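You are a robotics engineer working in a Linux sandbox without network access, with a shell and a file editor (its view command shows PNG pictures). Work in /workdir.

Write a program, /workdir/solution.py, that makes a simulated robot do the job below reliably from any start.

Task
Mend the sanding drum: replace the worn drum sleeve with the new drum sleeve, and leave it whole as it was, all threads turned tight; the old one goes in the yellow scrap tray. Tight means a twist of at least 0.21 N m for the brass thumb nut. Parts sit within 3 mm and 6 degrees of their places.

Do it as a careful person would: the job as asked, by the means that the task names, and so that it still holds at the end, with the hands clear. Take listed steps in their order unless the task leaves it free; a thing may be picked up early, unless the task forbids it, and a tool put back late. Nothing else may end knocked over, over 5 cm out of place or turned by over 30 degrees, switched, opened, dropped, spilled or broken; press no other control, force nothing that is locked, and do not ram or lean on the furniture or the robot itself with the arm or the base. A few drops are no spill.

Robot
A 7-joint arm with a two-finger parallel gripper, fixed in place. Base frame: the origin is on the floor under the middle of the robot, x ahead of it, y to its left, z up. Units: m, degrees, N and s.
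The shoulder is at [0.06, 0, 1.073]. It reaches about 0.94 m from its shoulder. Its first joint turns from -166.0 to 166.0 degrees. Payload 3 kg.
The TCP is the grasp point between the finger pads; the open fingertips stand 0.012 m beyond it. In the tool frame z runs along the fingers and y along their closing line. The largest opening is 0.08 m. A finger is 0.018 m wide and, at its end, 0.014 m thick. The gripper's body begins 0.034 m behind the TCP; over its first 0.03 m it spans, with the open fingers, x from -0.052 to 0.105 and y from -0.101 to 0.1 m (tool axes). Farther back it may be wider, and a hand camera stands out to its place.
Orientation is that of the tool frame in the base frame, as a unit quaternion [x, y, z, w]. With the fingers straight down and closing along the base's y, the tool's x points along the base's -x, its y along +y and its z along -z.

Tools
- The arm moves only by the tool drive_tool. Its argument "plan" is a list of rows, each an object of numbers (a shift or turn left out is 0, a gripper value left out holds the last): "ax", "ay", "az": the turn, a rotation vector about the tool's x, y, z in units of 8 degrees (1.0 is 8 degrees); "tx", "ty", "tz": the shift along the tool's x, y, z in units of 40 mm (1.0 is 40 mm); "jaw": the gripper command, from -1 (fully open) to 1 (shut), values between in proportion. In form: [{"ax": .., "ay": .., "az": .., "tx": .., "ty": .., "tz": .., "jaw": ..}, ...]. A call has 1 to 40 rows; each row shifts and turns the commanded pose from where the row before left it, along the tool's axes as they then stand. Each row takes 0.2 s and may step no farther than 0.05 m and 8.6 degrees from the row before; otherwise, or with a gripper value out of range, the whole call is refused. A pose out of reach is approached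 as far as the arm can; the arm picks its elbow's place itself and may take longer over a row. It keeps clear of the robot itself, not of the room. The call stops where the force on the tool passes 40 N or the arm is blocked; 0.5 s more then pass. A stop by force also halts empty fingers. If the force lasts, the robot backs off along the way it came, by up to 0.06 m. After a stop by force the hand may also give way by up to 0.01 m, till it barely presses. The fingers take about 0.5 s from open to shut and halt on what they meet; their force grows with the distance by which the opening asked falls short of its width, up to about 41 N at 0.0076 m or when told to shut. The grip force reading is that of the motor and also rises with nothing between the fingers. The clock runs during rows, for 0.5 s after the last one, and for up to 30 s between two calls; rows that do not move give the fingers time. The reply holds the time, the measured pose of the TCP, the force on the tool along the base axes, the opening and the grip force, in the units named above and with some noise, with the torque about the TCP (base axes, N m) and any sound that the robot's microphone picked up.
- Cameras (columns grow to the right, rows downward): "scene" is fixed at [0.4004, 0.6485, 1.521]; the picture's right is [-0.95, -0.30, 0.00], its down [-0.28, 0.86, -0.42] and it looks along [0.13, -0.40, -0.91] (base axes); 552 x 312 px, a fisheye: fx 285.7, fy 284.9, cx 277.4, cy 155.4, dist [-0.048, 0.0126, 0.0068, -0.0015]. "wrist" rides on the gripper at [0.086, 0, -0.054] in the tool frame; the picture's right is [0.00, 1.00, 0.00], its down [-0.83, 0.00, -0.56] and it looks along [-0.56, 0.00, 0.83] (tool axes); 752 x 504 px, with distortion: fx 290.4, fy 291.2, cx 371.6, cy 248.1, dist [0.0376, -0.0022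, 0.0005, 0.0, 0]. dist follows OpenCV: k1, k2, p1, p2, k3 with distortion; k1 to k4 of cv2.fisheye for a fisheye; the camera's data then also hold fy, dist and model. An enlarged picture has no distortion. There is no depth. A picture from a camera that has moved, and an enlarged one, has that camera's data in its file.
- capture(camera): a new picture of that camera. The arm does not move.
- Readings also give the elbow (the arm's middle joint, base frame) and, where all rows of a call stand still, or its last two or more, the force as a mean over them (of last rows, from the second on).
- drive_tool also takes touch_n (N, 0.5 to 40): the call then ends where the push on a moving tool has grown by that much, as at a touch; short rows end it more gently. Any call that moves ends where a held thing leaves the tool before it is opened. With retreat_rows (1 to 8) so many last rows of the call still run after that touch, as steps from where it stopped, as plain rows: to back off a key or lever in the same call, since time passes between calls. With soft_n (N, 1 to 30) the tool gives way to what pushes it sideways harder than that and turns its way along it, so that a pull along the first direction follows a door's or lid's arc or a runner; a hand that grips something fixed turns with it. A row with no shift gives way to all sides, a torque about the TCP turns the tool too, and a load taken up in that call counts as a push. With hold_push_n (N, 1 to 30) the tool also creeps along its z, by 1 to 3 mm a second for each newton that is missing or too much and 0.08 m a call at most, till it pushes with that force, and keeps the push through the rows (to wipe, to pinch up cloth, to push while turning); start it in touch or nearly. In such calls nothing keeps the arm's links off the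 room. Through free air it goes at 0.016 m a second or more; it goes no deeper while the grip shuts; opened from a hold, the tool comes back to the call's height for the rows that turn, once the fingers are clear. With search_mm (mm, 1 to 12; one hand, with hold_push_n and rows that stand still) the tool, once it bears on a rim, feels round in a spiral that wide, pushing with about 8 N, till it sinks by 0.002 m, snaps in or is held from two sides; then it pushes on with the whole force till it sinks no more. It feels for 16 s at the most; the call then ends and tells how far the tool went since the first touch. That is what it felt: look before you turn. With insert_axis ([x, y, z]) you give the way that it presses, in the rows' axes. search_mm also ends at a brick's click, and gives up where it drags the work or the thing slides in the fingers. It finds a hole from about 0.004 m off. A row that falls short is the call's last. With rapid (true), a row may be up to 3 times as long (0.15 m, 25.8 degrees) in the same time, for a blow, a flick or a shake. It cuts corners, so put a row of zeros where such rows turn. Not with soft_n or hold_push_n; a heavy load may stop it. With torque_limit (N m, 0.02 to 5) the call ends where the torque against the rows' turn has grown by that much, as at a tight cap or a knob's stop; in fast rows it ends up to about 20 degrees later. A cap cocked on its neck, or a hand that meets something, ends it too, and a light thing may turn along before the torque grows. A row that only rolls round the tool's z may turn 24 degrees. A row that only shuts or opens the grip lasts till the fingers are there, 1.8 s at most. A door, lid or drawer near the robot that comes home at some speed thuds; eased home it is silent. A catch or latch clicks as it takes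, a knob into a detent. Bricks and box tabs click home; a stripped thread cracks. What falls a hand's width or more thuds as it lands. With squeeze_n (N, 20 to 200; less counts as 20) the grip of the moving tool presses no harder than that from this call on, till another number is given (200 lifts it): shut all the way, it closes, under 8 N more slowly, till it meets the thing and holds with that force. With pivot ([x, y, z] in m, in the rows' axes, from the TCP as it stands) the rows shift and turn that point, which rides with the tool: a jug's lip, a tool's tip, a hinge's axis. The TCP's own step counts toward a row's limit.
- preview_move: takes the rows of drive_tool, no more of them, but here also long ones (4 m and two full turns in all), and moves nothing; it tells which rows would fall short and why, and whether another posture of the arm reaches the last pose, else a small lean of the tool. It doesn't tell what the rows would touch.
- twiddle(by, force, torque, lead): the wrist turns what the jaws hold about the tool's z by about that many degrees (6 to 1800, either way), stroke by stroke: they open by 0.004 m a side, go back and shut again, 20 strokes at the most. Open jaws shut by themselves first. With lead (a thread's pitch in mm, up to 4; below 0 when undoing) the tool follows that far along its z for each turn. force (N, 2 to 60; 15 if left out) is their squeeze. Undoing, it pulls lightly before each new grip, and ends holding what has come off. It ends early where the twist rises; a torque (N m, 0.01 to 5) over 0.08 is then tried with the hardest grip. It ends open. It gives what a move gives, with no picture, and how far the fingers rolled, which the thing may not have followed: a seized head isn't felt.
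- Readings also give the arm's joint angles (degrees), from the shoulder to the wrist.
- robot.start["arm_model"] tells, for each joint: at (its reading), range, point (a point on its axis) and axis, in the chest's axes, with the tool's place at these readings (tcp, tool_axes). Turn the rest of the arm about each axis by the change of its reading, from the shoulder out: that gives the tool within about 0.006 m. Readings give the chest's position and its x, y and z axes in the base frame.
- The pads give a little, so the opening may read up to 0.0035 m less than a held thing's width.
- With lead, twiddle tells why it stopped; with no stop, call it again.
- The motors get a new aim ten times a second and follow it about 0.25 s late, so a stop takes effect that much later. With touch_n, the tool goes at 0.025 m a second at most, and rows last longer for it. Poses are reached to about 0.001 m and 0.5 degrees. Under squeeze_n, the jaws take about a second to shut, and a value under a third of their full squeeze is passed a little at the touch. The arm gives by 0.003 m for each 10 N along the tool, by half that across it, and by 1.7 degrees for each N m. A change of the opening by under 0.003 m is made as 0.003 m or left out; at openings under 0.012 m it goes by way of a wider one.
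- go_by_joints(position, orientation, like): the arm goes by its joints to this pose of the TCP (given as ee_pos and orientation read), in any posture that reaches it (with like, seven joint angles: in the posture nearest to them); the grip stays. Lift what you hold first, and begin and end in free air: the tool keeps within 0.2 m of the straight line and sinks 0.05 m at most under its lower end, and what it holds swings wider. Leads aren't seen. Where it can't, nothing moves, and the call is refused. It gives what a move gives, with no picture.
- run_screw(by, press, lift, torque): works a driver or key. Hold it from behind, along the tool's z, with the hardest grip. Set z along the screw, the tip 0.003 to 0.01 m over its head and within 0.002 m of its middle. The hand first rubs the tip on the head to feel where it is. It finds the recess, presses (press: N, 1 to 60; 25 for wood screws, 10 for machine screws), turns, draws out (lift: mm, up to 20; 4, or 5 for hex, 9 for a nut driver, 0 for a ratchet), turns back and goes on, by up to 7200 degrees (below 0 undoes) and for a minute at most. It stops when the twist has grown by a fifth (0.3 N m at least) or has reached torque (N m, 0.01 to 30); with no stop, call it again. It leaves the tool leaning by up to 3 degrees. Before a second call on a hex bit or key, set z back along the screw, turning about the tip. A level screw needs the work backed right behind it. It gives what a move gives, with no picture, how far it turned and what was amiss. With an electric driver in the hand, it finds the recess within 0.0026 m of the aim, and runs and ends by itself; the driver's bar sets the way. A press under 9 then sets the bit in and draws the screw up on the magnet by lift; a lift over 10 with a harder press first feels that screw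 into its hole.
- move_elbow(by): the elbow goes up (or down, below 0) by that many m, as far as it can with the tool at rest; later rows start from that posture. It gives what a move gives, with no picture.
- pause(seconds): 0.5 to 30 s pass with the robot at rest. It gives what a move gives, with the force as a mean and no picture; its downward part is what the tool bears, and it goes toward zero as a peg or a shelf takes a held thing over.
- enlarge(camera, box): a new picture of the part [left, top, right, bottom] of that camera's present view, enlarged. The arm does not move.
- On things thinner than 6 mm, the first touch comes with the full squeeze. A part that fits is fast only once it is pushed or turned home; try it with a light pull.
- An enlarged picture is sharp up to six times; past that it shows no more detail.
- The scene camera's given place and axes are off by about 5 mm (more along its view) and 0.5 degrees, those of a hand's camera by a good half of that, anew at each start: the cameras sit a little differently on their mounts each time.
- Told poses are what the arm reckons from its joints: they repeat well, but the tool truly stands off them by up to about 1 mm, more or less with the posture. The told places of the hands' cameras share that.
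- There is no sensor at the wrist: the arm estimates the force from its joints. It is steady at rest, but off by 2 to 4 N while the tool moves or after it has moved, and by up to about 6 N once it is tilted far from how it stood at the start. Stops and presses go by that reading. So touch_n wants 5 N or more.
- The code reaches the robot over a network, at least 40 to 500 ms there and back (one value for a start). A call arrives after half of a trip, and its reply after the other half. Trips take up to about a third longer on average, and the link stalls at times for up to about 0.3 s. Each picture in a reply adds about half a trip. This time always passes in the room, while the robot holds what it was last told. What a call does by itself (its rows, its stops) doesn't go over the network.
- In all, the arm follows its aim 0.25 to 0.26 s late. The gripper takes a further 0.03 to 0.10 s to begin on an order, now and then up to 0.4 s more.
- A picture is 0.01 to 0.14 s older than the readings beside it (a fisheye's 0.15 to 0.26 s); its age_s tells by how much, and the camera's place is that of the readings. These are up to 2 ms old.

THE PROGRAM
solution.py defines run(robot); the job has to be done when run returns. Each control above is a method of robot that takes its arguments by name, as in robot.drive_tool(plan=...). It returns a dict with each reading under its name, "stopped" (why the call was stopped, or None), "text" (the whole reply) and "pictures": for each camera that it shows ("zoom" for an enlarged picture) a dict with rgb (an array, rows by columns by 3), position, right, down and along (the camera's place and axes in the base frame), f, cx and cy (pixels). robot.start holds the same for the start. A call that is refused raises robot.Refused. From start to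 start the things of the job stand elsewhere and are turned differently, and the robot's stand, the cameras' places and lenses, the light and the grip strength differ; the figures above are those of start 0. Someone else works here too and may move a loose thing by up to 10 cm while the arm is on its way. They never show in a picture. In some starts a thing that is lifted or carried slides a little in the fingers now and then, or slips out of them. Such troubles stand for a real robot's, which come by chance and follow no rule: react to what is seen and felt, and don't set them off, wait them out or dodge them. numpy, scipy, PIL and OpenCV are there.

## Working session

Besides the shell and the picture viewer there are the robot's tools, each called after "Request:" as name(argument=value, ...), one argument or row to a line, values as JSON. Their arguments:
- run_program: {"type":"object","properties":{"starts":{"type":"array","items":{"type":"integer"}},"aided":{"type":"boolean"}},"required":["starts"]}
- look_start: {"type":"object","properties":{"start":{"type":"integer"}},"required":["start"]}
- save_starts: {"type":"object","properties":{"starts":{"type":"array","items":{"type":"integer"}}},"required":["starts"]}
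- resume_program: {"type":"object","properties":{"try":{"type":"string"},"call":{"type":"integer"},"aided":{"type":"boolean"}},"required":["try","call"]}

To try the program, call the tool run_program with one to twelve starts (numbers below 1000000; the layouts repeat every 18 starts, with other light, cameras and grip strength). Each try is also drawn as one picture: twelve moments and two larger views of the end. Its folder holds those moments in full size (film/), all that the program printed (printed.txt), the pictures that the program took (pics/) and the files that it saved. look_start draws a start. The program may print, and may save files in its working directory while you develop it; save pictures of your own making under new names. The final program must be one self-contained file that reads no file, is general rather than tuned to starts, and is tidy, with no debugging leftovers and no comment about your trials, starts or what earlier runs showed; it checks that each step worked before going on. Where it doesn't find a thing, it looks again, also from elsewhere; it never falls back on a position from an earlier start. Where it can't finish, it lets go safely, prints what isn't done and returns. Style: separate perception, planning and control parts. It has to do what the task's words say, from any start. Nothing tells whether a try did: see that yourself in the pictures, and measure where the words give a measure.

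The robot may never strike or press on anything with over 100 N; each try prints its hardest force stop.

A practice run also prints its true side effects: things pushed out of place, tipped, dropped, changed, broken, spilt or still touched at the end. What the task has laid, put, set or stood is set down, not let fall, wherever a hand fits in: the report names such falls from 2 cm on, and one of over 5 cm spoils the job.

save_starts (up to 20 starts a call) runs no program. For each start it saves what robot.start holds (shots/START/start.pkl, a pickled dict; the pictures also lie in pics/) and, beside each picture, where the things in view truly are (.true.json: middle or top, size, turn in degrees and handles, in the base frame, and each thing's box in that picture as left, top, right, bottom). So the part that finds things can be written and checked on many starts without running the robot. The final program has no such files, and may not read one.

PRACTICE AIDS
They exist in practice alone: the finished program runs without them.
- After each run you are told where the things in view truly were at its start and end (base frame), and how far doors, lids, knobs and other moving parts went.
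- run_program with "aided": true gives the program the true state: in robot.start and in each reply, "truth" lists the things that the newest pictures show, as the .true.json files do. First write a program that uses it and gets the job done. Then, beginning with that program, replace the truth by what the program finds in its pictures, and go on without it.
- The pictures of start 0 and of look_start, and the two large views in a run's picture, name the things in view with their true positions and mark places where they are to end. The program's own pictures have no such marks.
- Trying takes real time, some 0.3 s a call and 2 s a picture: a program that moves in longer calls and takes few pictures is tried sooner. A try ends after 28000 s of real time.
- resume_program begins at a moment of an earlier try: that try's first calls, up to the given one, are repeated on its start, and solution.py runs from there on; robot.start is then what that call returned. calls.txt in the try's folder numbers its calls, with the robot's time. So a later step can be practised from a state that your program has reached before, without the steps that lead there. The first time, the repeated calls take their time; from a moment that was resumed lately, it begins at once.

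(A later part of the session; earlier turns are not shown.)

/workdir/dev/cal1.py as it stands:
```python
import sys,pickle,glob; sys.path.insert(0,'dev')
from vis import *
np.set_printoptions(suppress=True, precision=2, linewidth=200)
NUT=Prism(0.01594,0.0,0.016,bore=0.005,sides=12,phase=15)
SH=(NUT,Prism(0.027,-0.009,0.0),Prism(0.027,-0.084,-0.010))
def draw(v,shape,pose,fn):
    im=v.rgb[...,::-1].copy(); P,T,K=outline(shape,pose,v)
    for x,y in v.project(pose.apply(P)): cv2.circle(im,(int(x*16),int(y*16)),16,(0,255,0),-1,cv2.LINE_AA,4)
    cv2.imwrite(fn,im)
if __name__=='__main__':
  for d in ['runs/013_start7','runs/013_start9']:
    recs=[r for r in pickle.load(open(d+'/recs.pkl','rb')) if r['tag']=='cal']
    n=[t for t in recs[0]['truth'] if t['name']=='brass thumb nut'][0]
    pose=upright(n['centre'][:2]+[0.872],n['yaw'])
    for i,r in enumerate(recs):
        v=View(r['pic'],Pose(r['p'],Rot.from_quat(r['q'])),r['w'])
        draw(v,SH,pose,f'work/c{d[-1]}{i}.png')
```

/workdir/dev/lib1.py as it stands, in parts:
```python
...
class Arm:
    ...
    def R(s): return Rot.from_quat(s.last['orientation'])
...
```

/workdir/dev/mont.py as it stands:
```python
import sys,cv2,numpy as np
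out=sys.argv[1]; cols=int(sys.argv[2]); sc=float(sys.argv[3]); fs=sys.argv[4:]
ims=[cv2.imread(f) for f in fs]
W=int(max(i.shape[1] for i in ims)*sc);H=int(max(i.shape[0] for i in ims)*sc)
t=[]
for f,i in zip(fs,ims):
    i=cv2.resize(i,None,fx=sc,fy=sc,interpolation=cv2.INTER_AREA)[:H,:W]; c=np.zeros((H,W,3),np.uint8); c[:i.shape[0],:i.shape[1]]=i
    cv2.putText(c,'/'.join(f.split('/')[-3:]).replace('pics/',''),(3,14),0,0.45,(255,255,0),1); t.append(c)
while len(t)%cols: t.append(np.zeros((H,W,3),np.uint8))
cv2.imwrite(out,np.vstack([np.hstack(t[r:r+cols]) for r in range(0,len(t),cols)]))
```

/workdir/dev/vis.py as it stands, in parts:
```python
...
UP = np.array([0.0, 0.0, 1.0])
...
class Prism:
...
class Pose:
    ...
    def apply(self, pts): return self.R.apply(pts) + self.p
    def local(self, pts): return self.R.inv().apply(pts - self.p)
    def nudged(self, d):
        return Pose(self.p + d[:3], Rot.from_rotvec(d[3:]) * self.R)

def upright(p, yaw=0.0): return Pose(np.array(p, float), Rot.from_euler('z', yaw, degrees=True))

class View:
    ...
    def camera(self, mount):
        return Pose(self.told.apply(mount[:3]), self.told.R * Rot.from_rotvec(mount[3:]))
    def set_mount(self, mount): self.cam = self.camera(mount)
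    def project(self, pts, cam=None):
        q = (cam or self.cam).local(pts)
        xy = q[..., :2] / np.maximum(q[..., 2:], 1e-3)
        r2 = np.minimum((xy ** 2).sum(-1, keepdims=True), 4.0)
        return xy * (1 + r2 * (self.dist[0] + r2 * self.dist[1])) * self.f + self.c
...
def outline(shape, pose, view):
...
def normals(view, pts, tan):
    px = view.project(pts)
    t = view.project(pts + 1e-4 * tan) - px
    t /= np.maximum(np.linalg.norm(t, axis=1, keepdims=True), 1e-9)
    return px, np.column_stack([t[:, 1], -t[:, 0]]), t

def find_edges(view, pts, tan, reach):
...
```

View /workdir/work/m.png

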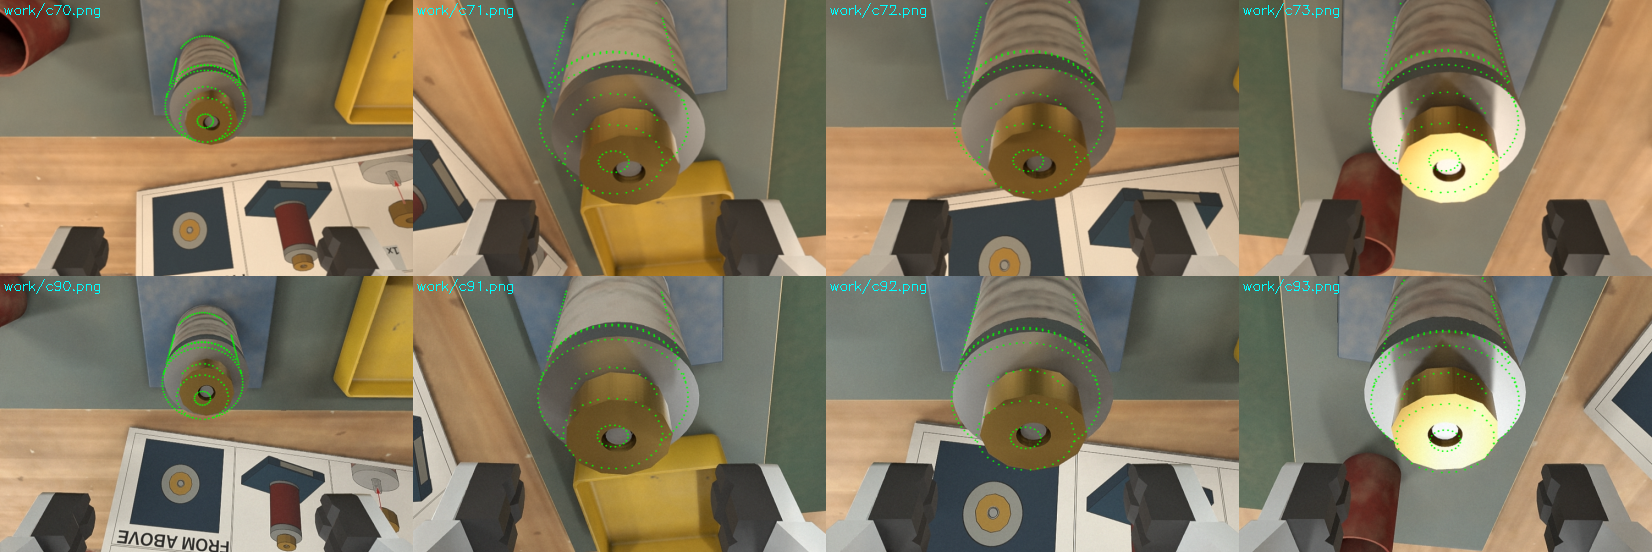

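```bash
cd /workdir; cat >> dev/vis.py <<'EOF'

def edge_field(view, blur):
    """structure tensor, normalised so that every clear edge counts alike"""
    key = round(blur, 1)
    cache = view.__dict__.setdefault('_fields', {})
    if key not in cache:
        lab = cv2.GaussianBlur(view.lab, (0, 0), 0.8)
        gx, gy = cv2.Sobel(lab, -1, 1, 0, scale=0.125), cv2.Sobel(lab, -1, 0, 1, scale=0.125)
        xx, xy, yy = (gx * gx).sum(2), (gx * gy).sum(2), (gy * gy).sum(2)
        w = 1 / (xx + yy + 1.5 ** 2)
        f = np.dstack([(xx - yy) * w, 2 * xy * w])
        cache[key] = cv2.GaussianBlur(f, (0, 0), max(blur, 0.5))
    return cache[key]

def sweep(view, shape, pose, span, pixel=3.0):
    """best translation within +-span"""
    P, T, _ = outline(shape, pose, view)
    if len(P) < 10: return pose, 0
    pick = np.linspace(0, len(P) - 1, min(len(P), 120)).astype(int)
    pts, tan = pose.apply(P[pick]), pose.R.apply(T[pick])
    px, n, _ = normals(view, pts, tan)
    d2 = np.column_stack([n[:, 0] ** 2 - n[:, 1] ** 2, 2 * n[:, 0] * n[:, 1]])
    ray = pts.mean(0) - view.cam.p; depth = np.linalg.norm(ray); ray /= depth
    step = pixel * depth / view.f[0]
    step = max(step, span[0] / 20)
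    size = np.linalg.norm(px - px.mean(0), axis=1).mean()
    dstep = depth * (step * view.f[0] / depth) / size * abs(ray[2])
    g = np.arange(-int(span[0] / step) - 1, int(span[0] / step) + 2) * step
    nz = int(np.ceil(span[1] / dstep))
    field = edge_field(view, 0.6 * step * view.f[0] / depth)
    best = (-1, None)
    for dz in np.linspace(-span[1], span[1], 2 * nz + 1):
        sh = np.stack(np.meshgrid(g, g, [0.0]), -1).reshape(-1, 3) + ray * dz / ray[2]
        q = view.project((pts[None] + sh[:, None]).reshape(-1, 3)).reshape(len(sh), -1, 2).astype(np.float32)
        val = cv2.remap(field, q[..., 0], q[..., 1], cv2.INTER_LINEAR)
        sc = (val * d2).sum(2).mean(1)
        k = sc.argmax()
        if sc[k] > best[0]: best = (sc[k], sh[k])
    return Pose(pose.p + best[1], pose.R), best[0]

def refine(view, shape, pose, free=(0, 1, 2), reaches=(8, 5, 3, 2)):
    free = list(free)
    for reach in reaches:
        P, T, K = outline(shape, pose, view)
        e, n, st, off = find_edges(view, pose.apply(P), pose.R.apply(T), reach)
        w = np.clip(st / 3, 0, 1)
        def res(x):
            d = np.zeros(6); d[free] = x
            return ((view.project(pose.nudged(d).apply(P)) - e) * n).sum(1) * w
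        sol = least_squares(res, np.zeros(len(free)), loss='cauchy', f_scale=reach / 4, x_scale=[0.001 if k < 3 else 0.03 for k in free], max_nfev=12)
        d = np.zeros(6); d[free] = sol.x
        pose = pose.nudged(d)
    P, T, K = outline(shape, pose, view)
    e, n, st, off = find_edges(view, pose.apply(P), pose.R.apply(T), 3)
    return pose, np.mean((st > 0.8) & (np.abs(off) < 1.2))
EOF
cat > dev/cal2.py <<'EOF'
import sys,pickle,glob,time; sys.path.insert(0,'dev')
from cal1 import *
from collections import defaultdict
SH=(Prism(0.01594,0.0,0.016,bore=0.0048,sides=12,phase=15),Prism(0.027,-0.009,0.0))
for d in sorted(glob.glob('runs/013_*')):
    recs=[r for r in pickle.load(open(d+'/recs.pkl','rb')) if r['tag']=='cal']
    n=[t for t in recs[0]['truth'] if t['name']=='brass thumb nut'][0]
    p0=upright(n['centre'][:2]+[0.872],n['yaw'])
    print(d)
    for i,r in enumerate(recs):
        v=View(r['pic'],Pose(r['p'],Rot.from_quat(r['q'])),r['w'])
        t=time.time()
        p,s=sweep(v,SH,p0,(0.01,0.01))
        p,q=refine(v,SH,p,(0,1,2,5))
        P,T,K=outline(SH,p,v); e,nn,st,off=find_edges(v,p.apply(P),p.R.apply(T),6)
        sc=np.linalg.norm(p.p-v.cam.p)/v.f[0]*1000
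        by=defaultdict(list)
        for k,o,s_ in zip(K,off,st):
            if s_>1: by[k].append(o*sc)
        print('  ',(p.p-p0.p)*1000,round((p0.R.inv()*p.R).as_rotvec(degrees=True)[2],1),'s %.2f q %.2f'%(s,q),{f'{k[0]}{k[1]}':round(float(np.median(x)),2) for k,x in by.items() if k[1]!='side'})
        draw(v,SH,p,f'work/c{d[-1]}{i}.png')
EOF
python3 dev/cal2.py; python3 dev/mont.py work/m.png 4 0.55 work/c7?.png work/c9?.png
```

```text
runs/013_start10
   [ 0.5  -5.53  2.82] -3.9 s 0.57 q 0.92 {'0top': 0.22, '0bore': -0.25, '0foot': 1.17, '1top': -0.04, '1foot': 0.06}
   [ 3.9  -1.52  1.93] -2.0 s 0.45 q 0.67 {'0top': 0.33, '0bore': -0.31, '0foot': 1.05, '1top': -0.0, '1foot': -0.01}
   [ 0.69 -5.57  2.03] -5.9 s 0.47 q 0.70 {'0top': 0.3, '0bore': -0.4, '0foot': 0.3, '1top': 0.02, '1foot': 0.02}
   [-3.76 -2.67  2.16] -0.9 s 0.63 q 0.73 {'0top': 0.34, '0bore': -0.21, '0foot': -0.11, '1top': -0.0, '1foot': -0.02}
runs/013_start12
   [-0.53  2.16  6.04] 0.7 s 0.60 q 0.88 {'0top': 0.29, '0bore': -0.19, '0foot': 1.32, '1top': -0.08, '1foot': 0.09}
   [-1.03 -1.02  5.9 ] -0.1 s 0.51 q 0.66 {'0top': 0.33, '0bore': -0.39, '0foot': 0.79, '1top': -0.04, '1foot': 0.04}
   [-0.87  2.1   5.95] -1.3 s 0.54 q 0.74 {'0top': 0.33, '0bore': -0.32, '0foot': 0.02, '1top': -0.0, '1foot': 0.03}
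   [2.05 2.74 6.08] 1.1 s 0.64 q 0.72 {'0top': 0.25, '0bore': -0.24, '0foot': -0.01, '1top': -0.01, '1foot': 0.01}
runs/013_start13
   [-1.88 -1.43  1.53] -0.8 s 0.60 q 0.87 {'0top': 0.28, '0bore': -0.2, '0foot': 1.44, '1top': -0.09, '1foot': 0.09}
   [-1.27 -2.24  1.04] 2.4 s 0.52 q 0.65 {'0top': 0.39, '0bore': -0.28, '0foot': 0.95, '1top': -0.0, '1foot': -0.0}
   [-1.5  -1.03  1.26] -2.0 s 0.52 q 0.69 {'0top': 0.39, '0bore': -0.25, '0foot': -0.23, '1top': -0.01, '1foot': 0.01}
   [-0.43 -0.02  1.28] 0.6 s 0.63 q 0.70 {'0top': 0.28, '0bore': -0.22, '0foot': -0.11, '1top': -0.03, '1foot': -0.0}
runs/013_start2
   [-5.   -5.35  6.04] 0.1 s 0.57 q 0.85 {'0top': 0.35, '0bore': -0.19, '0foot': 1.17, '1top': -0.03, '1foot': 0.03}
   [ 4.29 -4.48  5.47] -0.5 s 0.48 q 0.66 {'0top': 0.35, '0bore': -0.34, '0foot': 0.86, '1top': -0.03, '1foot': 0.03}
   [-5.25 -4.94  5.34] -1.7 s 0.49 q 0.72 {'0top': 0.32, '0bore': -0.36, '0foot': -0.21, '1top': -0.01, '1foot': 0.01}
   [-7.29  3.47  5.11] -0.1 s 0.64 q 0.71 {'0top': 0.33, '0bore': -0.27, '0foot': -0.11, '1top': -0.01, '1foot': 0.01}
runs/013_start5
   [-4.4  -7.16  6.69] -2.9 s 0.57 q 0.88 {'0top': 0.24, '0bore': -0.27, '0foot': 1.19, '1top': 0.0, '1foot': 0.04}
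   [ 3.76 -6.46  6.84] -3.6 s 0.46 q 0.68 {'0top': 0.27, '0bore': -0.37, '0foot': 0.34, '1top': -0.01, '1foot': -0.01}
   [-4.57 -6.7   6.82] -2.4 s 0.46 q 0.72 {'0top': 0.31, '0bore': -0.44, '0foot': 0.35, '1top': 0.01, '1foot': -0.03}
   [-6.25  2.13  6.81] -0.6 s 0.58 q 0.73 {'0top': 0.34, '0bore': -0.29, '0foot': -0.06, '1top': 0.0, '1foot': -0.03}
runs/013_start7
   [-3.71  1.53  5.56] 2.0 s 0.59 q 0.88 {'0top': 0.21, '0bore': -0.2, '0foot': 1.25, '1top': -0.08, '1foot': 0.1}
   [-4.   -3.02  5.04] -1.5 s 0.53 q 0.68 {'0top': 0.36, '0bore': -0.3, '0foot': 0.97, '1top': -0.02, '1foot': 0.01}
   [-3.88  1.18  4.93] 0.5 s 0.56 q 0.74 {'0top': 0.33, '0bore': -0.34, '0foot': -0.07, '1top': -0.02, '1foot': 0.03}
   [0.52 1.48 5.03] 0.3 s 0.65 q 0.72 {'0top': 0.33, '0bore': -0.24, '0foot': 0.04, '1top': -0.03, '1foot': 0.01}
runs/013_start8
   [-0.9  -1.77 -2.33] -2.5 s 0.55 q 0.90 {'0top': 0.22, '0bore': -0.22, '0foot': 1.24, '1top': -0.05, '1foot': 0.04}
   [-0.08 -1.4  -2.97] -0.1 s 0.46 q 0.67 {'0top': 0.35, '0bore': -0.29, '0foot': 1.05, '1top': -0.01, '1foot': -0.01}
   [-0.85 -1.83 -2.92] -4.1 s 0.49 q 0.73 {'0top': 0.26, '0bore': -0.4, '0foot': 0.4, '1top': 0.01, '1foot': 0.01}
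   [-1.44 -0.55 -2.88] 0.3 s 0.64 q 0.73 {'0top': 0.35, '0bore': -0.22, '0foot': 0.01, '1top': -0.01, '1foot': -0.02}
runs/013_start9
   [-7.31 -3.78  7.23] 2.1 s 0.57 q 0.91 {'0top': 0.27, '0bore': -0.22, '0foot': 1.25, '1top': -0.02, '1foot': 0.06}
   [ 1.37 -5.33  6.91] -1.3 s 0.46 q 0.71 {'0top': 0.3, '0bore': -0.34, '0foot': 0.89, '1top': -0.02, '1foot': 0.02}
   [-7.34 -3.77  6.6 ] -1.0 s 0.49 q 0.72 {'0top': 0.3, '0bore': -0.36, '0foot': -0.07, '1top': -0.01, '1foot': 0.03}
   [-7.59  5.22  6.5 ] -0.1 s 0.59 q 0.70 {'0top': 0.37, '0bore': -0.26, '0foot': -0.24, '1top': -0.0, '1foot': -0.0}
```

View /workdir/work/m.png

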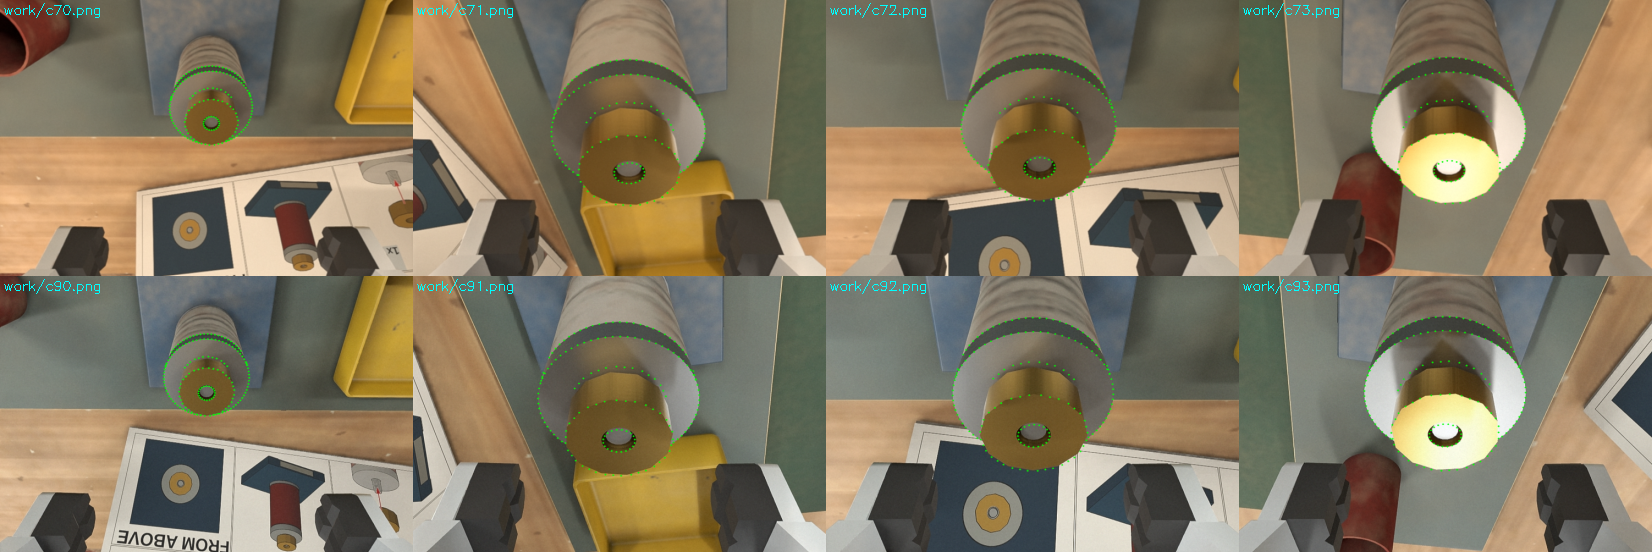

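```bash
cd /workdir; cat > dev/cal3.py <<'EOF'
import sys,pickle,glob,time; sys.path.insert(0,'dev')
from cal1 import *
def SHP(d): return (Prism(d[0],0.0,d[2],bore=d[1],sides=12,phase=15,foot=False),Prism(d[3],-d[4],0.0))
d0=np.array([0.0163,0.005,0.016,0.0275,0.009])
S=[]
for d in sorted(glob.glob('runs/013_*')):
    recs=[r for r in pickle.load(open(d+'/recs.pkl','rb')) if r['tag']=='cal']
    n=[t for t in recs[0]['truth'] if t['name']=='brass thumb nut'][0]
    p0=upright(n['centre'][:2]+[0.872],n['yaw'])
    obs=[]
    for i,r in enumerate(recs):
        v=View(r['pic'],Pose(r['p'],Rot.from_quat(r['q'])),r['w'])
        SH=SHP(d0)
        p,s=sweep(v,SH,p0,(0.01,0.01)); p,q=refine(v,SH,p,(0,1,2,5))
        P,T,K=outline(SH,p,v); e,nn,st,off=find_edges(v,p.apply(P),p.R.apply(T),3)
        ok=st>1
        obs.append((v,P[ok],np.array([f'{k[0]}{k[1]}' for k in K])[ok],e[ok],nn[ok],p,q))
    S.append((d,p0,obs))
    print(d,[round(o[-1],2) for o in obs])
def pts(P,K,d):
    P=P.copy()
    for k,i in (('0top',0),('0bore',1),('1top',3),('1foot',3),('1side',3)): P[K==k,:2]*=d[i]/d0[i]
    P[(K=='0top')|(K=='0bore'),2]=d[2]; P[K=='1foot',2]=-d[4]
    return P
def res(x,useF):
    d=x[:5]*1e-3; out=[]
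    for j,(nm,p0,obs) in enumerate(S):
        y=x[5+j*10:15+j*10]; m=np.r_[y[:3]*1e-3,np.radians(y[3:6])]
        pose=Pose(np.r_[p0.p[:2]+y[6:8]*1e-3,0.888-d[2]],p0.R*Rot.from_euler('z',y[8],degrees=True))
        for v,P,K,e,nn,_,_ in obs:
            q=v.project(pose.apply(pts(P,K,d)),v.camera(m)); q=(q-v.c)*(1+y[9]*0.01)+v.c
            r=((q-e)*nn).sum(1); out.append(r/np.sqrt(1+np.abs(r)/0.5)*0.5)
        out.append(y[:3]/4); out.append(y[3:6]/0.4); out.append([y[9]/(1 if useF else 0.001)])
    return np.concatenate(out)
for useF in (0,1):
    x=np.r_[d0*1e3,np.zeros(10*len(S))]
    sol=least_squares(res,x,args=(useF,),max_nfev=12)
    print('dims',sol.x[:5],'cost',sol.cost)
    for j,(nm,p0,obs) in enumerate(S):
        y=sol.x[5+j*10:15+j*10]; m=np.r_[y[:3]*1e-3,np.radians(y[3:6])]
        print(nm,y)
        if not useF:
          for v,P,K,e,nn,_,_ in obs:
            v.set_mount(m); p=Pose(np.r_[p0.p[:2]+y[6:8]*1e-3,0.872],p0.R)
            pp,q=refine(v,SHP(sol.x[:5]*1e-3),p,(0,1,2,5)); print('   ',(pp.p-p.p)*1e3,round(q,2),end='')
          print()
EOF
time python3 dev/cal3.py
```

```text
runs/013_start10 [np.float64(0.94), np.float64(0.8), np.float64(0.76), np.float64(0.82)]
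runs/013_start12 [np.float64(0.94), np.float64(0.77), np.float64(0.78), np.float64(0.82)]
runs/013_start13 [np.float64(0.91), np.float64(0.78), np.float64(0.79), np.float64(0.8)]
runs/013_start2 [np.float64(0.93), np.float64(0.75), np.float64(0.75), np.float64(0.75)]
runs/013_start5 [np.float64(0.93), np.float64(0.73), np.float64(0.77), np.float64(0.73)]
runs/013_start7 [np.float64(0.92), np.float64(0.77), np.float64(0.76), np.float64(0.8)]
runs/013_start8 [np.float64(0.92), np.float64(0.78), np.float64(0.78), np.float64(0.83)]
runs/013_start9 [np.float64(0.91), np.float64(0.76), np.float64(0.76), np.float64(0.77)]
dims [15.99  5.24 15.86 27.4   9.07] cost 94.3049436125766
runs/013_start10 [ 3.19  0.6   1.78 -0.07  0.02 -0.06  0.04 -1.5  -0.5   0.  ]
    [ 0.27  0.25 -0.46] 0.98    [-0.31  0.43 -0.42] 0.94    [ 0.47  0.26 -0.48] 0.98    [ 0.33 -0.17 -0.19] 0.99
runs/013_start12 [-2.6  -3.17  3.7   0.07  0.07  0.11  0.97  0.51 -0.44 -0.  ]
    [ 0.48  0.41 -1.22] 0.96    [-0.29  0.33 -0.27] 0.98    [ 0.35  0.31 -0.36] 0.99    [ 0.14 -0.09 -0.07] 0.97
runs/013_start13 [-1.   -0.18  0.27 -0.16  0.28  0.22 -0.59 -1.39  1.12 -0.  ]
    [ 0.29 -0.03 -0.56] 0.98    [-0.    0.51 -0.42] 0.95    [ 0.58 -0.02 -0.24] 0.95    [-0.02 -0.05  0.02] 0.97
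runs/013_start2 [ 0.98  2.66  6.97 -0.04  0.15  0.05 -0.99  0.67 -0.28  0.  ]
    [ 0.25  0.21 -0.64] 0.99    [ 0.03  0.11 -0.  ] 0.95    [ 0.05  0.47 -0.19] 0.99    [ 0.4  -0.37 -0.39] 0.99
runs/013_start5 [-0.07  1.05  8.47 -0.33  0.37  0.23 -0.4  -1.39  0.88  0.  ]
    [ 0.63  0.48 -1.57] 0.98    [-0.46  0.42 -0.27] 0.97    [ 0.49  0.24 -0.4 ] 0.98    [ 0.4  -0.13 -0.42] 0.99
runs/013_start7 [-2.98 -2.57  2.56  0.17 -0.17 -0.1  -1.41 -1.12  1.43 -0.  ]
    [ 0.22  0.29 -0.58] 0.98    [-0.09  0.24 -0.12] 0.97    [ 0.07  0.24 -0.27] 0.97    [ 0.3  -0.25 -0.09] 0.97
runs/013_start8 [ 0.7   2.13 -3.46  0.09  0.02  0.02 -0.63 -0.97  0.27 -0.  ]
    [ 0.53 -0.03 -0.8 ] 0.97    [-0.02  0.57 -0.48] 0.97    [ 0.75 -0.11 -0.54] 0.97    [ 0.06 -0.33 -0.37] 0.98
runs/013_start9 [-0.56  2.08  7.98  0.06  0.05  0.07 -2.25  0.83 -0.97  0.  ]
    [ 0.34  0.28 -0.7 ] 0.98    [-0.17  0.05  0.09] 0.95    [ 0.37  0.22 -0.23] 0.99    [ 0.3  -0.16 -0.32] 0.99
dims [15.99  5.24 15.86 27.39  9.05] cost 93.50155809836632
runs/013_start10 [ 3.18  0.64  1.24 -0.05  0.02 -0.06  0.03 -1.5  -0.48  0.45]
runs/013_start12 [-2.57 -3.04  3.74  0.12  0.06  0.11  0.96  0.5  -0.43 -0.01]
runs/013_start13 [-1.   -0.16  0.35 -0.15  0.28  0.22 -0.59 -1.39  1.12 -0.02]
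runs/013_start2 [ 0.98  2.69  6.49 -0.02  0.15  0.05 -0.99  0.67 -0.53  0.39]
runs/013_start5 [-0.07  1.13  7.93 -0.29  0.36  0.23 -0.39 -1.4   0.99  0.48]
runs/013_start7 [-2.97 -2.56  2.8   0.17 -0.17 -0.1  -1.41 -1.12  1.48 -0.15]
runs/013_start8 [ 0.7   2.15 -3.32  0.1   0.02  0.02 -0.63 -0.97  0.24 -0.07]
runs/013_start9 [-0.56  2.11  7.59  0.07  0.05  0.07 -2.25  0.83 -1.16  0.34]
real	0m14.115s
user	0m20.519s
sys	0m0.402s
```

```bash
cd /workdir; cat > dev/cal4.py <<'EOF'
import sys,pickle,glob,time; sys.path.insert(0,'dev')
from cal1 import *
from collections import defaultdict
SH=(Prism(0.016,0.0,0.016,bore=0.00525,sides=12,phase=15,foot=False),Prism(0.0275,-0.009,0.0))
for d in sorted(glob.glob('runs/013_*')):
    recs=[r for r in pickle.load(open(d+'/recs.pkl','rb')) if r['tag']=='cal']
    n=[t for t in recs[0]['truth'] if t['name']=='brass thumb nut'][0]
    p0=upright(n['centre'][:2]+[0.872],n['yaw'])
    V=[];C=[]
    line=''
    for i,r in enumerate(recs):
        v=View(r['pic'],Pose(r['p'],Rot.from_quat(r['q'])),r['w'])
        p,s=sweep(v,SH,p0,(0.01,0.01)); p,q=refine(v,SH,p,(0,1,2,5),reaches=(8,5,3,2,2))
        p5,q5=refine(v,SH,p,(0,1,2,3,4,5),reaches=(3,2,2))
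        P,T,K=outline(SH,p,v); e,nn,st,off=find_edges(v,p.apply(P),p.R.apply(T),3)
        sc=np.linalg.norm(p.p-v.cam.p)/v.f[0]*1000
        by=defaultdict(list)
        for k,o,s_ in zip(K,off,st):
            if s_>1: by[k].append(o*sc)
        if i in(0,2): line+=' q%.2f '%q+str([round(float(np.median(x)),2) for k,x in by.items() if k[1]!='side'])+' tilt'+str(np.degrees(v.told.R.inv().apply(np.cross(UP,p5.R.apply(UP)))))
        V.append(v); C.append(v.told.local(p.p))
    def res(y):
        m=np.r_[y[:3]*1e-3,np.radians(y[3:6])]
        pos=np.r_[p0.p[:2]+y[6:8]*1e-3,0.872]
        return np.r_[np.concatenate([(v.camera(m).apply(c)-pos)*1e3/0.2 for v,c in zip(V,C)]),y[:3]/4,y[3:6]/0.35]
    sol=least_squares(res,np.zeros(8))
    print(d,sol.x,'res',sol.fun[:12]*0.2); print('     ',line)
EOF
time python3 dev/cal4.py
```

```text
runs/013_start10 [ 3.26  0.27  0.69 -0.15  0.01 -0.04  0.04 -1.47] res [-0.04 -0.02 -0.22 -0.08  0.01  0.03  0.13 -0.06 -0.05 -0.01  0.08  0.24]
       q0.98 [0.02, 0.02, -0.01, 0.03] tilt[ 0.2 -0.  -0. ] q0.98 [0.04, -0.05, 0.02, -0.09] tilt[0.23 0.02 0.02]
runs/013_start12 [-2.64 -2.87  2.54  0.22  0.11  0.11  0.93  0.59] res [ 0.07 -0.   -0.87 -0.09 -0.08  0.26  0.1   0.01  0.18 -0.09  0.07  0.45]
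       q0.97 [0.02, 0.05, -0.05, 0.08] tilt[-0.11 -0.16 -0.11] q0.98 [0.03, -0.04, -0.0, -0.01] tilt[-0.06 -0.04 -0.03]
runs/013_start13 [-0.92 -0.45 -0.73 -0.21  0.27  0.2  -0.58 -1.24] res [-0.06 -0.1  -0.39 -0.15  0.03 -0.08  0.21 -0.07  0.13 -0.    0.15  0.34]
       q0.98 [0.07, 0.08, -0.03, 0.06] tilt[ 0.31 -0.5  -0.34] q0.95 [0.09, -0.03, 0.0, -0.05] tilt[ 0.38 -0.42 -0.29]
runs/013_start2 [ 0.99  2.54  6.02 -0.06  0.11  0.05 -0.91  0.6 ] res [ 0.02 -0.03 -0.47  0.19 -0.04  0.35 -0.2   0.25  0.16 -0.01 -0.19 -0.04]
       q0.99 [0.02, -0.0, -0.02, 0.03] tilt[-0.26 -0.13 -0.09] q0.98 [-0.0, -0.07, 0.0, -0.01] tilt[-0.11 -0.06 -0.04]
runs/013_start5 [ 0.01  1.43  6.99 -0.11  0.32  0.21 -0.4  -1.41] res [ 0.06 -0.11 -1.02 -0.18  0.02  0.42  0.13 -0.1   0.32 -0.01  0.19  0.3 ]
       q0.99 [0.02, -0.05, 0.01, -0.0] tilt[ 0.25 -0.17 -0.12] q0.99 [0.05, -0.06, 0.02, -0.1] tilt[ 0.34 -0.14 -0.09]
runs/013_start7 [-2.99 -2.61  1.69  0.19 -0.17 -0.08 -1.41 -1.12] res [-0.01  0.06 -0.45  0.1   0.02  0.18 -0.13  0.01  0.06  0.04 -0.09  0.22]
       q0.98 [0.01, 0.05, -0.06, 0.08] tilt[-0.07  0.01  0.01] q0.99 [0.03, -0.04, 0.0, -0.03] tilt[0.08 0.1  0.07]
runs/013_start8 [ 0.67  1.87 -4.72  0.04  0.05  0.03 -0.6  -0.91] res [ 0.02 -0.01 -0.41 -0.16 -0.01  0.13  0.18 -0.13  0.05 -0.04  0.16  0.22]
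       q0.98 [0.02, 0.01, -0.03, 0.03] tilt[ 0.08 -0.07 -0.05] q0.97 [0.03, -0.06, 0.01, -0.04] tilt[0.16 0.02 0.01]
runs/013_start9 [-0.61  2.11  7.06  0.11  0.04  0.04 -2.15  0.76] res [ 0.03  0.02 -0.54 -0.04 -0.09  0.44  0.1   0.04  0.1  -0.09  0.03  0.01]
       q0.98 [0.02, -0.01, -0.02, 0.03] tilt[0.03 0.07 0.05] q0.99 [-0.0, -0.06, 0.01, -0.02] tilt[0.1  0.16 0.11]
real	0m5.435s
user	0m9.604s
sys	0m0.155s
```

```bash
cd /workdir; cat > dev/cal5.py <<'EOF'
import sys,pickle,glob,time; sys.path.insert(0,'dev')
from cal1 import *
def get(run,tag,k=0):
    r=[r for r in pickle.load(open(f'runs/{run}/recs.pkl','rb')) if r['tag']==tag][k]
    return View(r['pic'],Pose(r['p'],Rot.from_quat(r['q'])),r['w']),r
def radial(v,pose,z,rs,angs):
    """edge profile along the radius in plane z"""
    out=[]
    for r in rs:
        a=np.radians(angs); P=np.column_stack([r*np.cos(a),r*np.sin(a),0*a+z])
        px=v.project(pose.apply(P)).astype(np.float32)
        out.append(cv2.remap(v.lab,px[None,:,0],px[None,:,1],cv2.INTER_LINEAR)[0])
    g=np.linalg.norm(np.gradient(np.array(out),axis=0),axis=2).mean(1)
    pk=[i for i in range(1,len(g)-1) if g[i]>g[i-1] and g[i]>=g[i+1] and g[i]>0.2*g.max()]
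    return [(round(rs[i]*1e3,2),round(float(g[i]),2)) for i in pk]
WS=(Prism(0.0275,-0.009,0.0),)
v,r=get('008_start0','washeron'); p0=upright([0.533,0.5625,0.872],45)
p,s=sweep(v,WS,p0,(0.01,0.01)); p,q=refine(v,WS,p); print('washer',p.p,q); 
m=np.r_[v.told.R.inv().apply(p0.p-p.p),0,0,0]
v,r=get('008_start0','washerheld'); v.set_mount(m); p0=upright([0.534,0.563,0.8985],45)
p,s=sweep(v,WS,p0,(0.01,0.01)); p,q=refine(v,WS,p); print('washer held',p.p*1000,q, radial(v,p,0,np.arange(0.003,0.007,0.00005),np.arange(0,360,10)))
v,r=get('008_start0','newon'); v.set_mount(m); p0=upright([0.533,0.5625,0.862],45)
SL=(Prism(0.0272,-0.074,0.0,bore=0.025),)
p,s=sweep(v,SL,p0,(0.005,0.003)); p,q=refine(v,SL,p,(0,1)); print('sleeve',p.p*1000,q)
for z in (-0.001,0,0.001): print(z,radial(v,p,z,np.arange(0.02,0.03,0.00005),np.arange(40,320,10)))
for z in np.arange(0.022,0.027,0.0005): print(z,radial(v,p,z,np.arange(0.002,0.007,0.00005),np.arange(0,360,10)))
v,r=get('007_start0','bare'); v.set_mount(m)
for z in (-0.002,-0.001,0,0.001,0.002): print('bare',z,radial(v,p,z,np.arange(0.02,0.03,0.00005),np.arange(40,320,10)))
for z in np.arange(-0.094,-0.083,0.001):
    B=(Prism(0.06,z-0.016,z,sides=4,foot=False),)
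    pp=upright(p.p,-44); pp,q=refine(v,B,pp,(5,)); print(round(z,4),round(q,2),end='; ')
draw(v,(Prism(0.0245,-0.074,0.001),Prism(0.0275,-0.078,-0.074),Prism(0.06,-0.105,-0.089,sides=4),Prism(0.0045,0.001,0.024)),upright(p.p,-44),'work/a.png')
v,r=get('007_start0','newheld',0); v.set_mount(m)
draw(v,(Prism(0.0245,-0.074,0.001),Prism(0.0275,-0.078,-0.074),Prism(0.06,-0.105,-0.089,sides=4),Prism(0.0045,0.001,0.024)),upright(p.p,-44),'work/b.png')
v,r=get('013_start7','new',0); v.set_mount(np.r_[np.array([-2.99,-2.61,1.69])*1e-3,np.radians([0.19,-0.17,-0.08])])
p0=upright([0.587,0.46,0.831])
p,s=sweep(v,SL,p0,(0.005,0.003)); p,q=refine(v,SL,p); print('\nsleeve',p.p*1000,q); print(radial(v,p,0,np.arange(0.02,0.03,0.00005),np.arange(0,360,10)))
draw(v,SL,p,'work/c.png')
v,r=get('013_start7','survey',0); v.set_mount(np.r_[np.array([-2.99,-2.61,1.69])*1e-3,np.radians([0.19,-0.17,-0.08])])
draw(v,(Prism(0.06,-0.105,-0.089,sides=4),),upright([0.499-0.0014,0.598-0.0011,0.862],-45),'work/d.png')
EOF
python3 dev/cal5.py;  python3 dev/mont.py work/m.png 2 1 work/[abcd].png
```

```text
washer [0.53 0.56 0.87] 0.9818181818181818
washer held [533.77 562.75 898.62] 0.8958333333333334 [(np.float64(5.5), 3.07)]
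sleeve [533.  562.2 862. ] 0.7582938388625592
-0.001 [(np.float64(23.95), 1.08), (np.float64(24.1), 1.09), (np.float64(25.05), 1.9), (np.float64(25.6), 1.47), (np.float64(26.75), 0.64), (np.float64(27.0), 0.72), (np.float64(27.2), 0.8), (np.float64(27.55), 1.02), (np.float64(27.75), 0.99)]
0 [(np.float64(22.75), 0.67), (np.float64(25.35), 3.35), (np.float64(27.2), 1.57)]
0.001 [(np.float64(22.4), 0.73), (np.float64(22.65), 0.74), (np.float64(24.85), 1.39), (np.float64(25.05), 1.59), (np.float64(25.25), 1.73), (np.float64(25.4), 1.77), (np.float64(25.6), 1.78), (np.float64(26.4), 0.79), (np.float64(26.6), 0.8), (np.float64(26.9), 0.8), (np.float64(27.2), 0.75), (np.float64(27.5), 0.76)]
0.022 [(np.float64(2.55), 0.49), (np.float64(2.7), 0.46), (np.float64(4.3), 1.86), (np.float64(4.45), 1.73), (np.float64(5.0), 0.97), (np.float64(5.35), 0.92), (np.float64(5.6), 0.79), (np.float64(5.8), 0.75)]
0.0225 [(np.float64(3.0), 0.57), (np.float64(4.8), 2.03), (np.float64(5.8), 0.44)]
0.023 [(np.float64(3.55), 0.67), (np.float64(3.7), 0.63), (np.float64(4.5), 1.29), (np.float64(4.65), 1.31), (np.float64(4.85), 1.37), (np.float64(5.05), 1.4), (np.float64(5.25), 1.3), (np.float64(6.05), 0.28), (np.float64(6.4), 0.33)]
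0.0235 [(np.float64(3.95), 1.52), (np.float64(4.8), 0.66), (np.float64(5.1), 0.69), (np.float64(5.4), 0.79), (np.float64(5.6), 0.99)]
0.024 [(np.float64(3.75), 1.02), (np.float64(4.1), 1.07), (np.float64(4.8), 0.53), (np.float64(5.1), 0.51), (np.float64(5.35), 0.49), (np.float64(6.1), 0.91), (np.float64(6.75), 0.43)]
0.0245 [(np.float64(3.15), 0.68), (np.float64(3.35), 0.72), (np.float64(3.45), 0.7), (np.float64(4.7), 0.64), (np.float64(4.85), 0.72), (np.float64(5.05), 0.62), (np.float64(5.35), 0.45), (np.float64(5.7), 0.43), (np.float64(6.05), 0.49), (np.float64(6.6), 0.83), (np.float64(6.7), 0.83)]
0.025 [(np.float64(2.7), 0.61), (np.float64(3.3), 0.44), (np.float64(3.5), 0.41), (np.float64(3.65), 0.39), (np.float64(4.0), 0.33), (np.float64(4.15), 0.3), (np.float64(4.4), 0.27), (np.float64(4.65), 0.31), (np.float64(5.2), 0.69), (np.float64(5.4), 0.7), (np.float64(6.15), 0.43), (np.float64(6.3), 0.45), (np.float64(6.5), 0.51), (np.float64(6.7), 0.57)]
0.025500000000000002 [(np.float64(2.1), 0.57), (np.float64(2.4), 0.53), (np.float64(3.05), 0.32), (np.float64(3.3), 0.32), (np.float64(3.45), 0.31), (np.float64(3.8), 0.29), (np.float64(4.0), 0.28), (np.float64(4.15), 0.28), (np.float64(4.4), 0.3), (np.float64(4.65), 0.29), (np.float64(5.45), 0.56), (np.float64(5.7), 0.69), (np.float64(5.8), 0.66), (np.float64(6.05), 0.66)]
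0.026000000000000002 [(np.float64(2.85), 0.26), (np.float64(3.15), 0.25), (np.float64(3.4), 0.26), (np.float64(3.75), 0.28), (np.float64(3.9), 0.3), (np.float64(4.1), 0.3), (np.float64(4.45), 0.32), (np.float64(4.75), 0.34), (np.float64(5.15), 0.33), (np.float64(5.45), 0.4), (np.float64(5.8), 0.44), (np.float64(6.05), 0.6), (np.float64(6.25), 0.74), (np.float64(6.4), 0.76), (np.float64(6.7), 0.72)]
0.026500000000000003 [(np.float64(2.55), 0.2), (np.float64(2.75), 0.21), (np.float64(2.95), 0.24), (np.float64(3.2), 0.25), (np.float64(3.75), 0.29), (np.float64(3.95), 0.32), (np.float64(4.2), 0.31), (np.float64(4.65), 0.36), (np.float64(4.85), 0.37), (np.float64(5.0), 0.34), (np.float64(6.15), 0.78), (np.float64(6.3), 0.72), (np.float64(6.45), 0.72), (np.float64(6.6), 0.65), (np.float64(6.7), 0.66)]
0.027000000000000003 [(np.float64(2.1), 0.21), (np.float64(2.3), 0.2), (np.float64(2.6), 0.2), (np.float64(3.05), 0.27), (np.float64(3.2), 0.27), (np.float64(3.3), 0.27), (np.float64(3.6), 0.3), (np.float64(3.75), 0.3), (np.float64(4.0), 0.31), (np.float64(4.25), 0.33), (np.float64(4.55), 0.32), (np.float64(5.05), 0.46), (np.float64(5.4), 0.67), (np.float64(5.65), 0.59), (np.float64(6.0), 0.45), (np.float64(6.35), 0.47), (np.float64(6.5), 0.45), (np.float64(6.85), 0.5)]
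bare -0.002 [(np.float64(21.15), 0.2), (np.float64(21.3), 0.21), (np.float64(21.55), 0.17), (np.float64(23.2), 0.17), (np.float64(24.25), 0.81), (np.float64(24.5), 0.75), (np.float64(24.7), 0.63), (np.float64(25.55), 0.18), (np.float64(25.8), 0.21), (np.float64(27.3), 0.16)]
bare -0.001 [(np.float64(21.95), 0.25), (np.float64(22.2), 0.21), (np.float64(22.45), 0.21), (np.float64(22.75), 0.28), (np.float64(23.45), 0.72), (np.float64(23.6), 0.74), (np.float64(24.3), 0.32), (np.float64(24.55), 0.29), (np.float64(24.75), 0.28), (np.float64(24.9), 0.29), (np.float64(25.1), 0.27), (np.float64(25.35), 0.19), (np.float64(25.8), 0.22), (np.float64(27.1), 0.15), (np.float64(27.35), 0.17), (np.float64(27.5), 0.17), (np.float64(27.65), 0.15)]
bare 0 [(np.float64(22.7), 0.97), (np.float64(23.75), 0.26), (np.float64(24.0), 0.23), (np.float64(24.15), 0.24), (np.float64(24.4), 0.25), (np.float64(24.8), 0.24), (np.float64(25.05), 0.24), (np.float64(25.6), 0.2), (np.float64(25.8), 0.24), (np.float64(25.95), 0.22), (np.float64(27.25), 0.2)]
bare 0.001 [(np.float64(22.2), 0.73), (np.float64(22.5), 0.62), (np.float64(22.7), 0.68), (np.float64(22.9), 0.66), (np.float64(23.6), 0.2), (np.float64(24.0), 0.19), (np.float64(24.3), 0.22), (np.float64(24.6), 0.19), (np.float64(25.0), 0.2), (np.float64(25.7), 0.21), (np.float64(25.85), 0.22), (np.float64(27.35), 0.19), (np.float64(27.55), 0.15), (np.float64(27.65), 0.15)]
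bare 0.002 [(np.float64(21.35), 0.62), (np.float64(22.05), 0.38), (np.float64(22.3), 0.38), (np.float64(22.4), 0.39), (np.float64(22.6), 0.36), (np.float64(22.85), 0.29), (np.float64(23.0), 0.3), (np.float64(23.35), 0.35), (np.float64(23.55), 0.31), (np.float64(23.8), 0.24), (np.float64(24.15), 0.21), (np.float64(24.45), 0.14), (np.float64(24.9), 0.19), (np.float64(25.25), 0.14), (np.float64(25.9), 0.22), (np.float64(27.25), 0.17), (np.float64(27.4), 0.18), (np.float64(29.75), 0.14), (np.float64(29.9), 0.15)]
-0.094 0.22; -0.093 0.24; -0.092 0.37; -0.091 0.36; -0.09 0.73; -0.089 0.71; -0.088 0.37; -0.087 0.23; -0.086 0.17; -0.085 0.15; -0.084 0.12; 
sleeve [585.78 458.95 831.51] 0.9855769230769231
[(np.float64(24.9), 1.25), (np.float64(25.1), 1.28), (np.float64(26.15), 0.34), (np.float64(27.1), 0.88), (np.float64(27.25), 0.88)]
```

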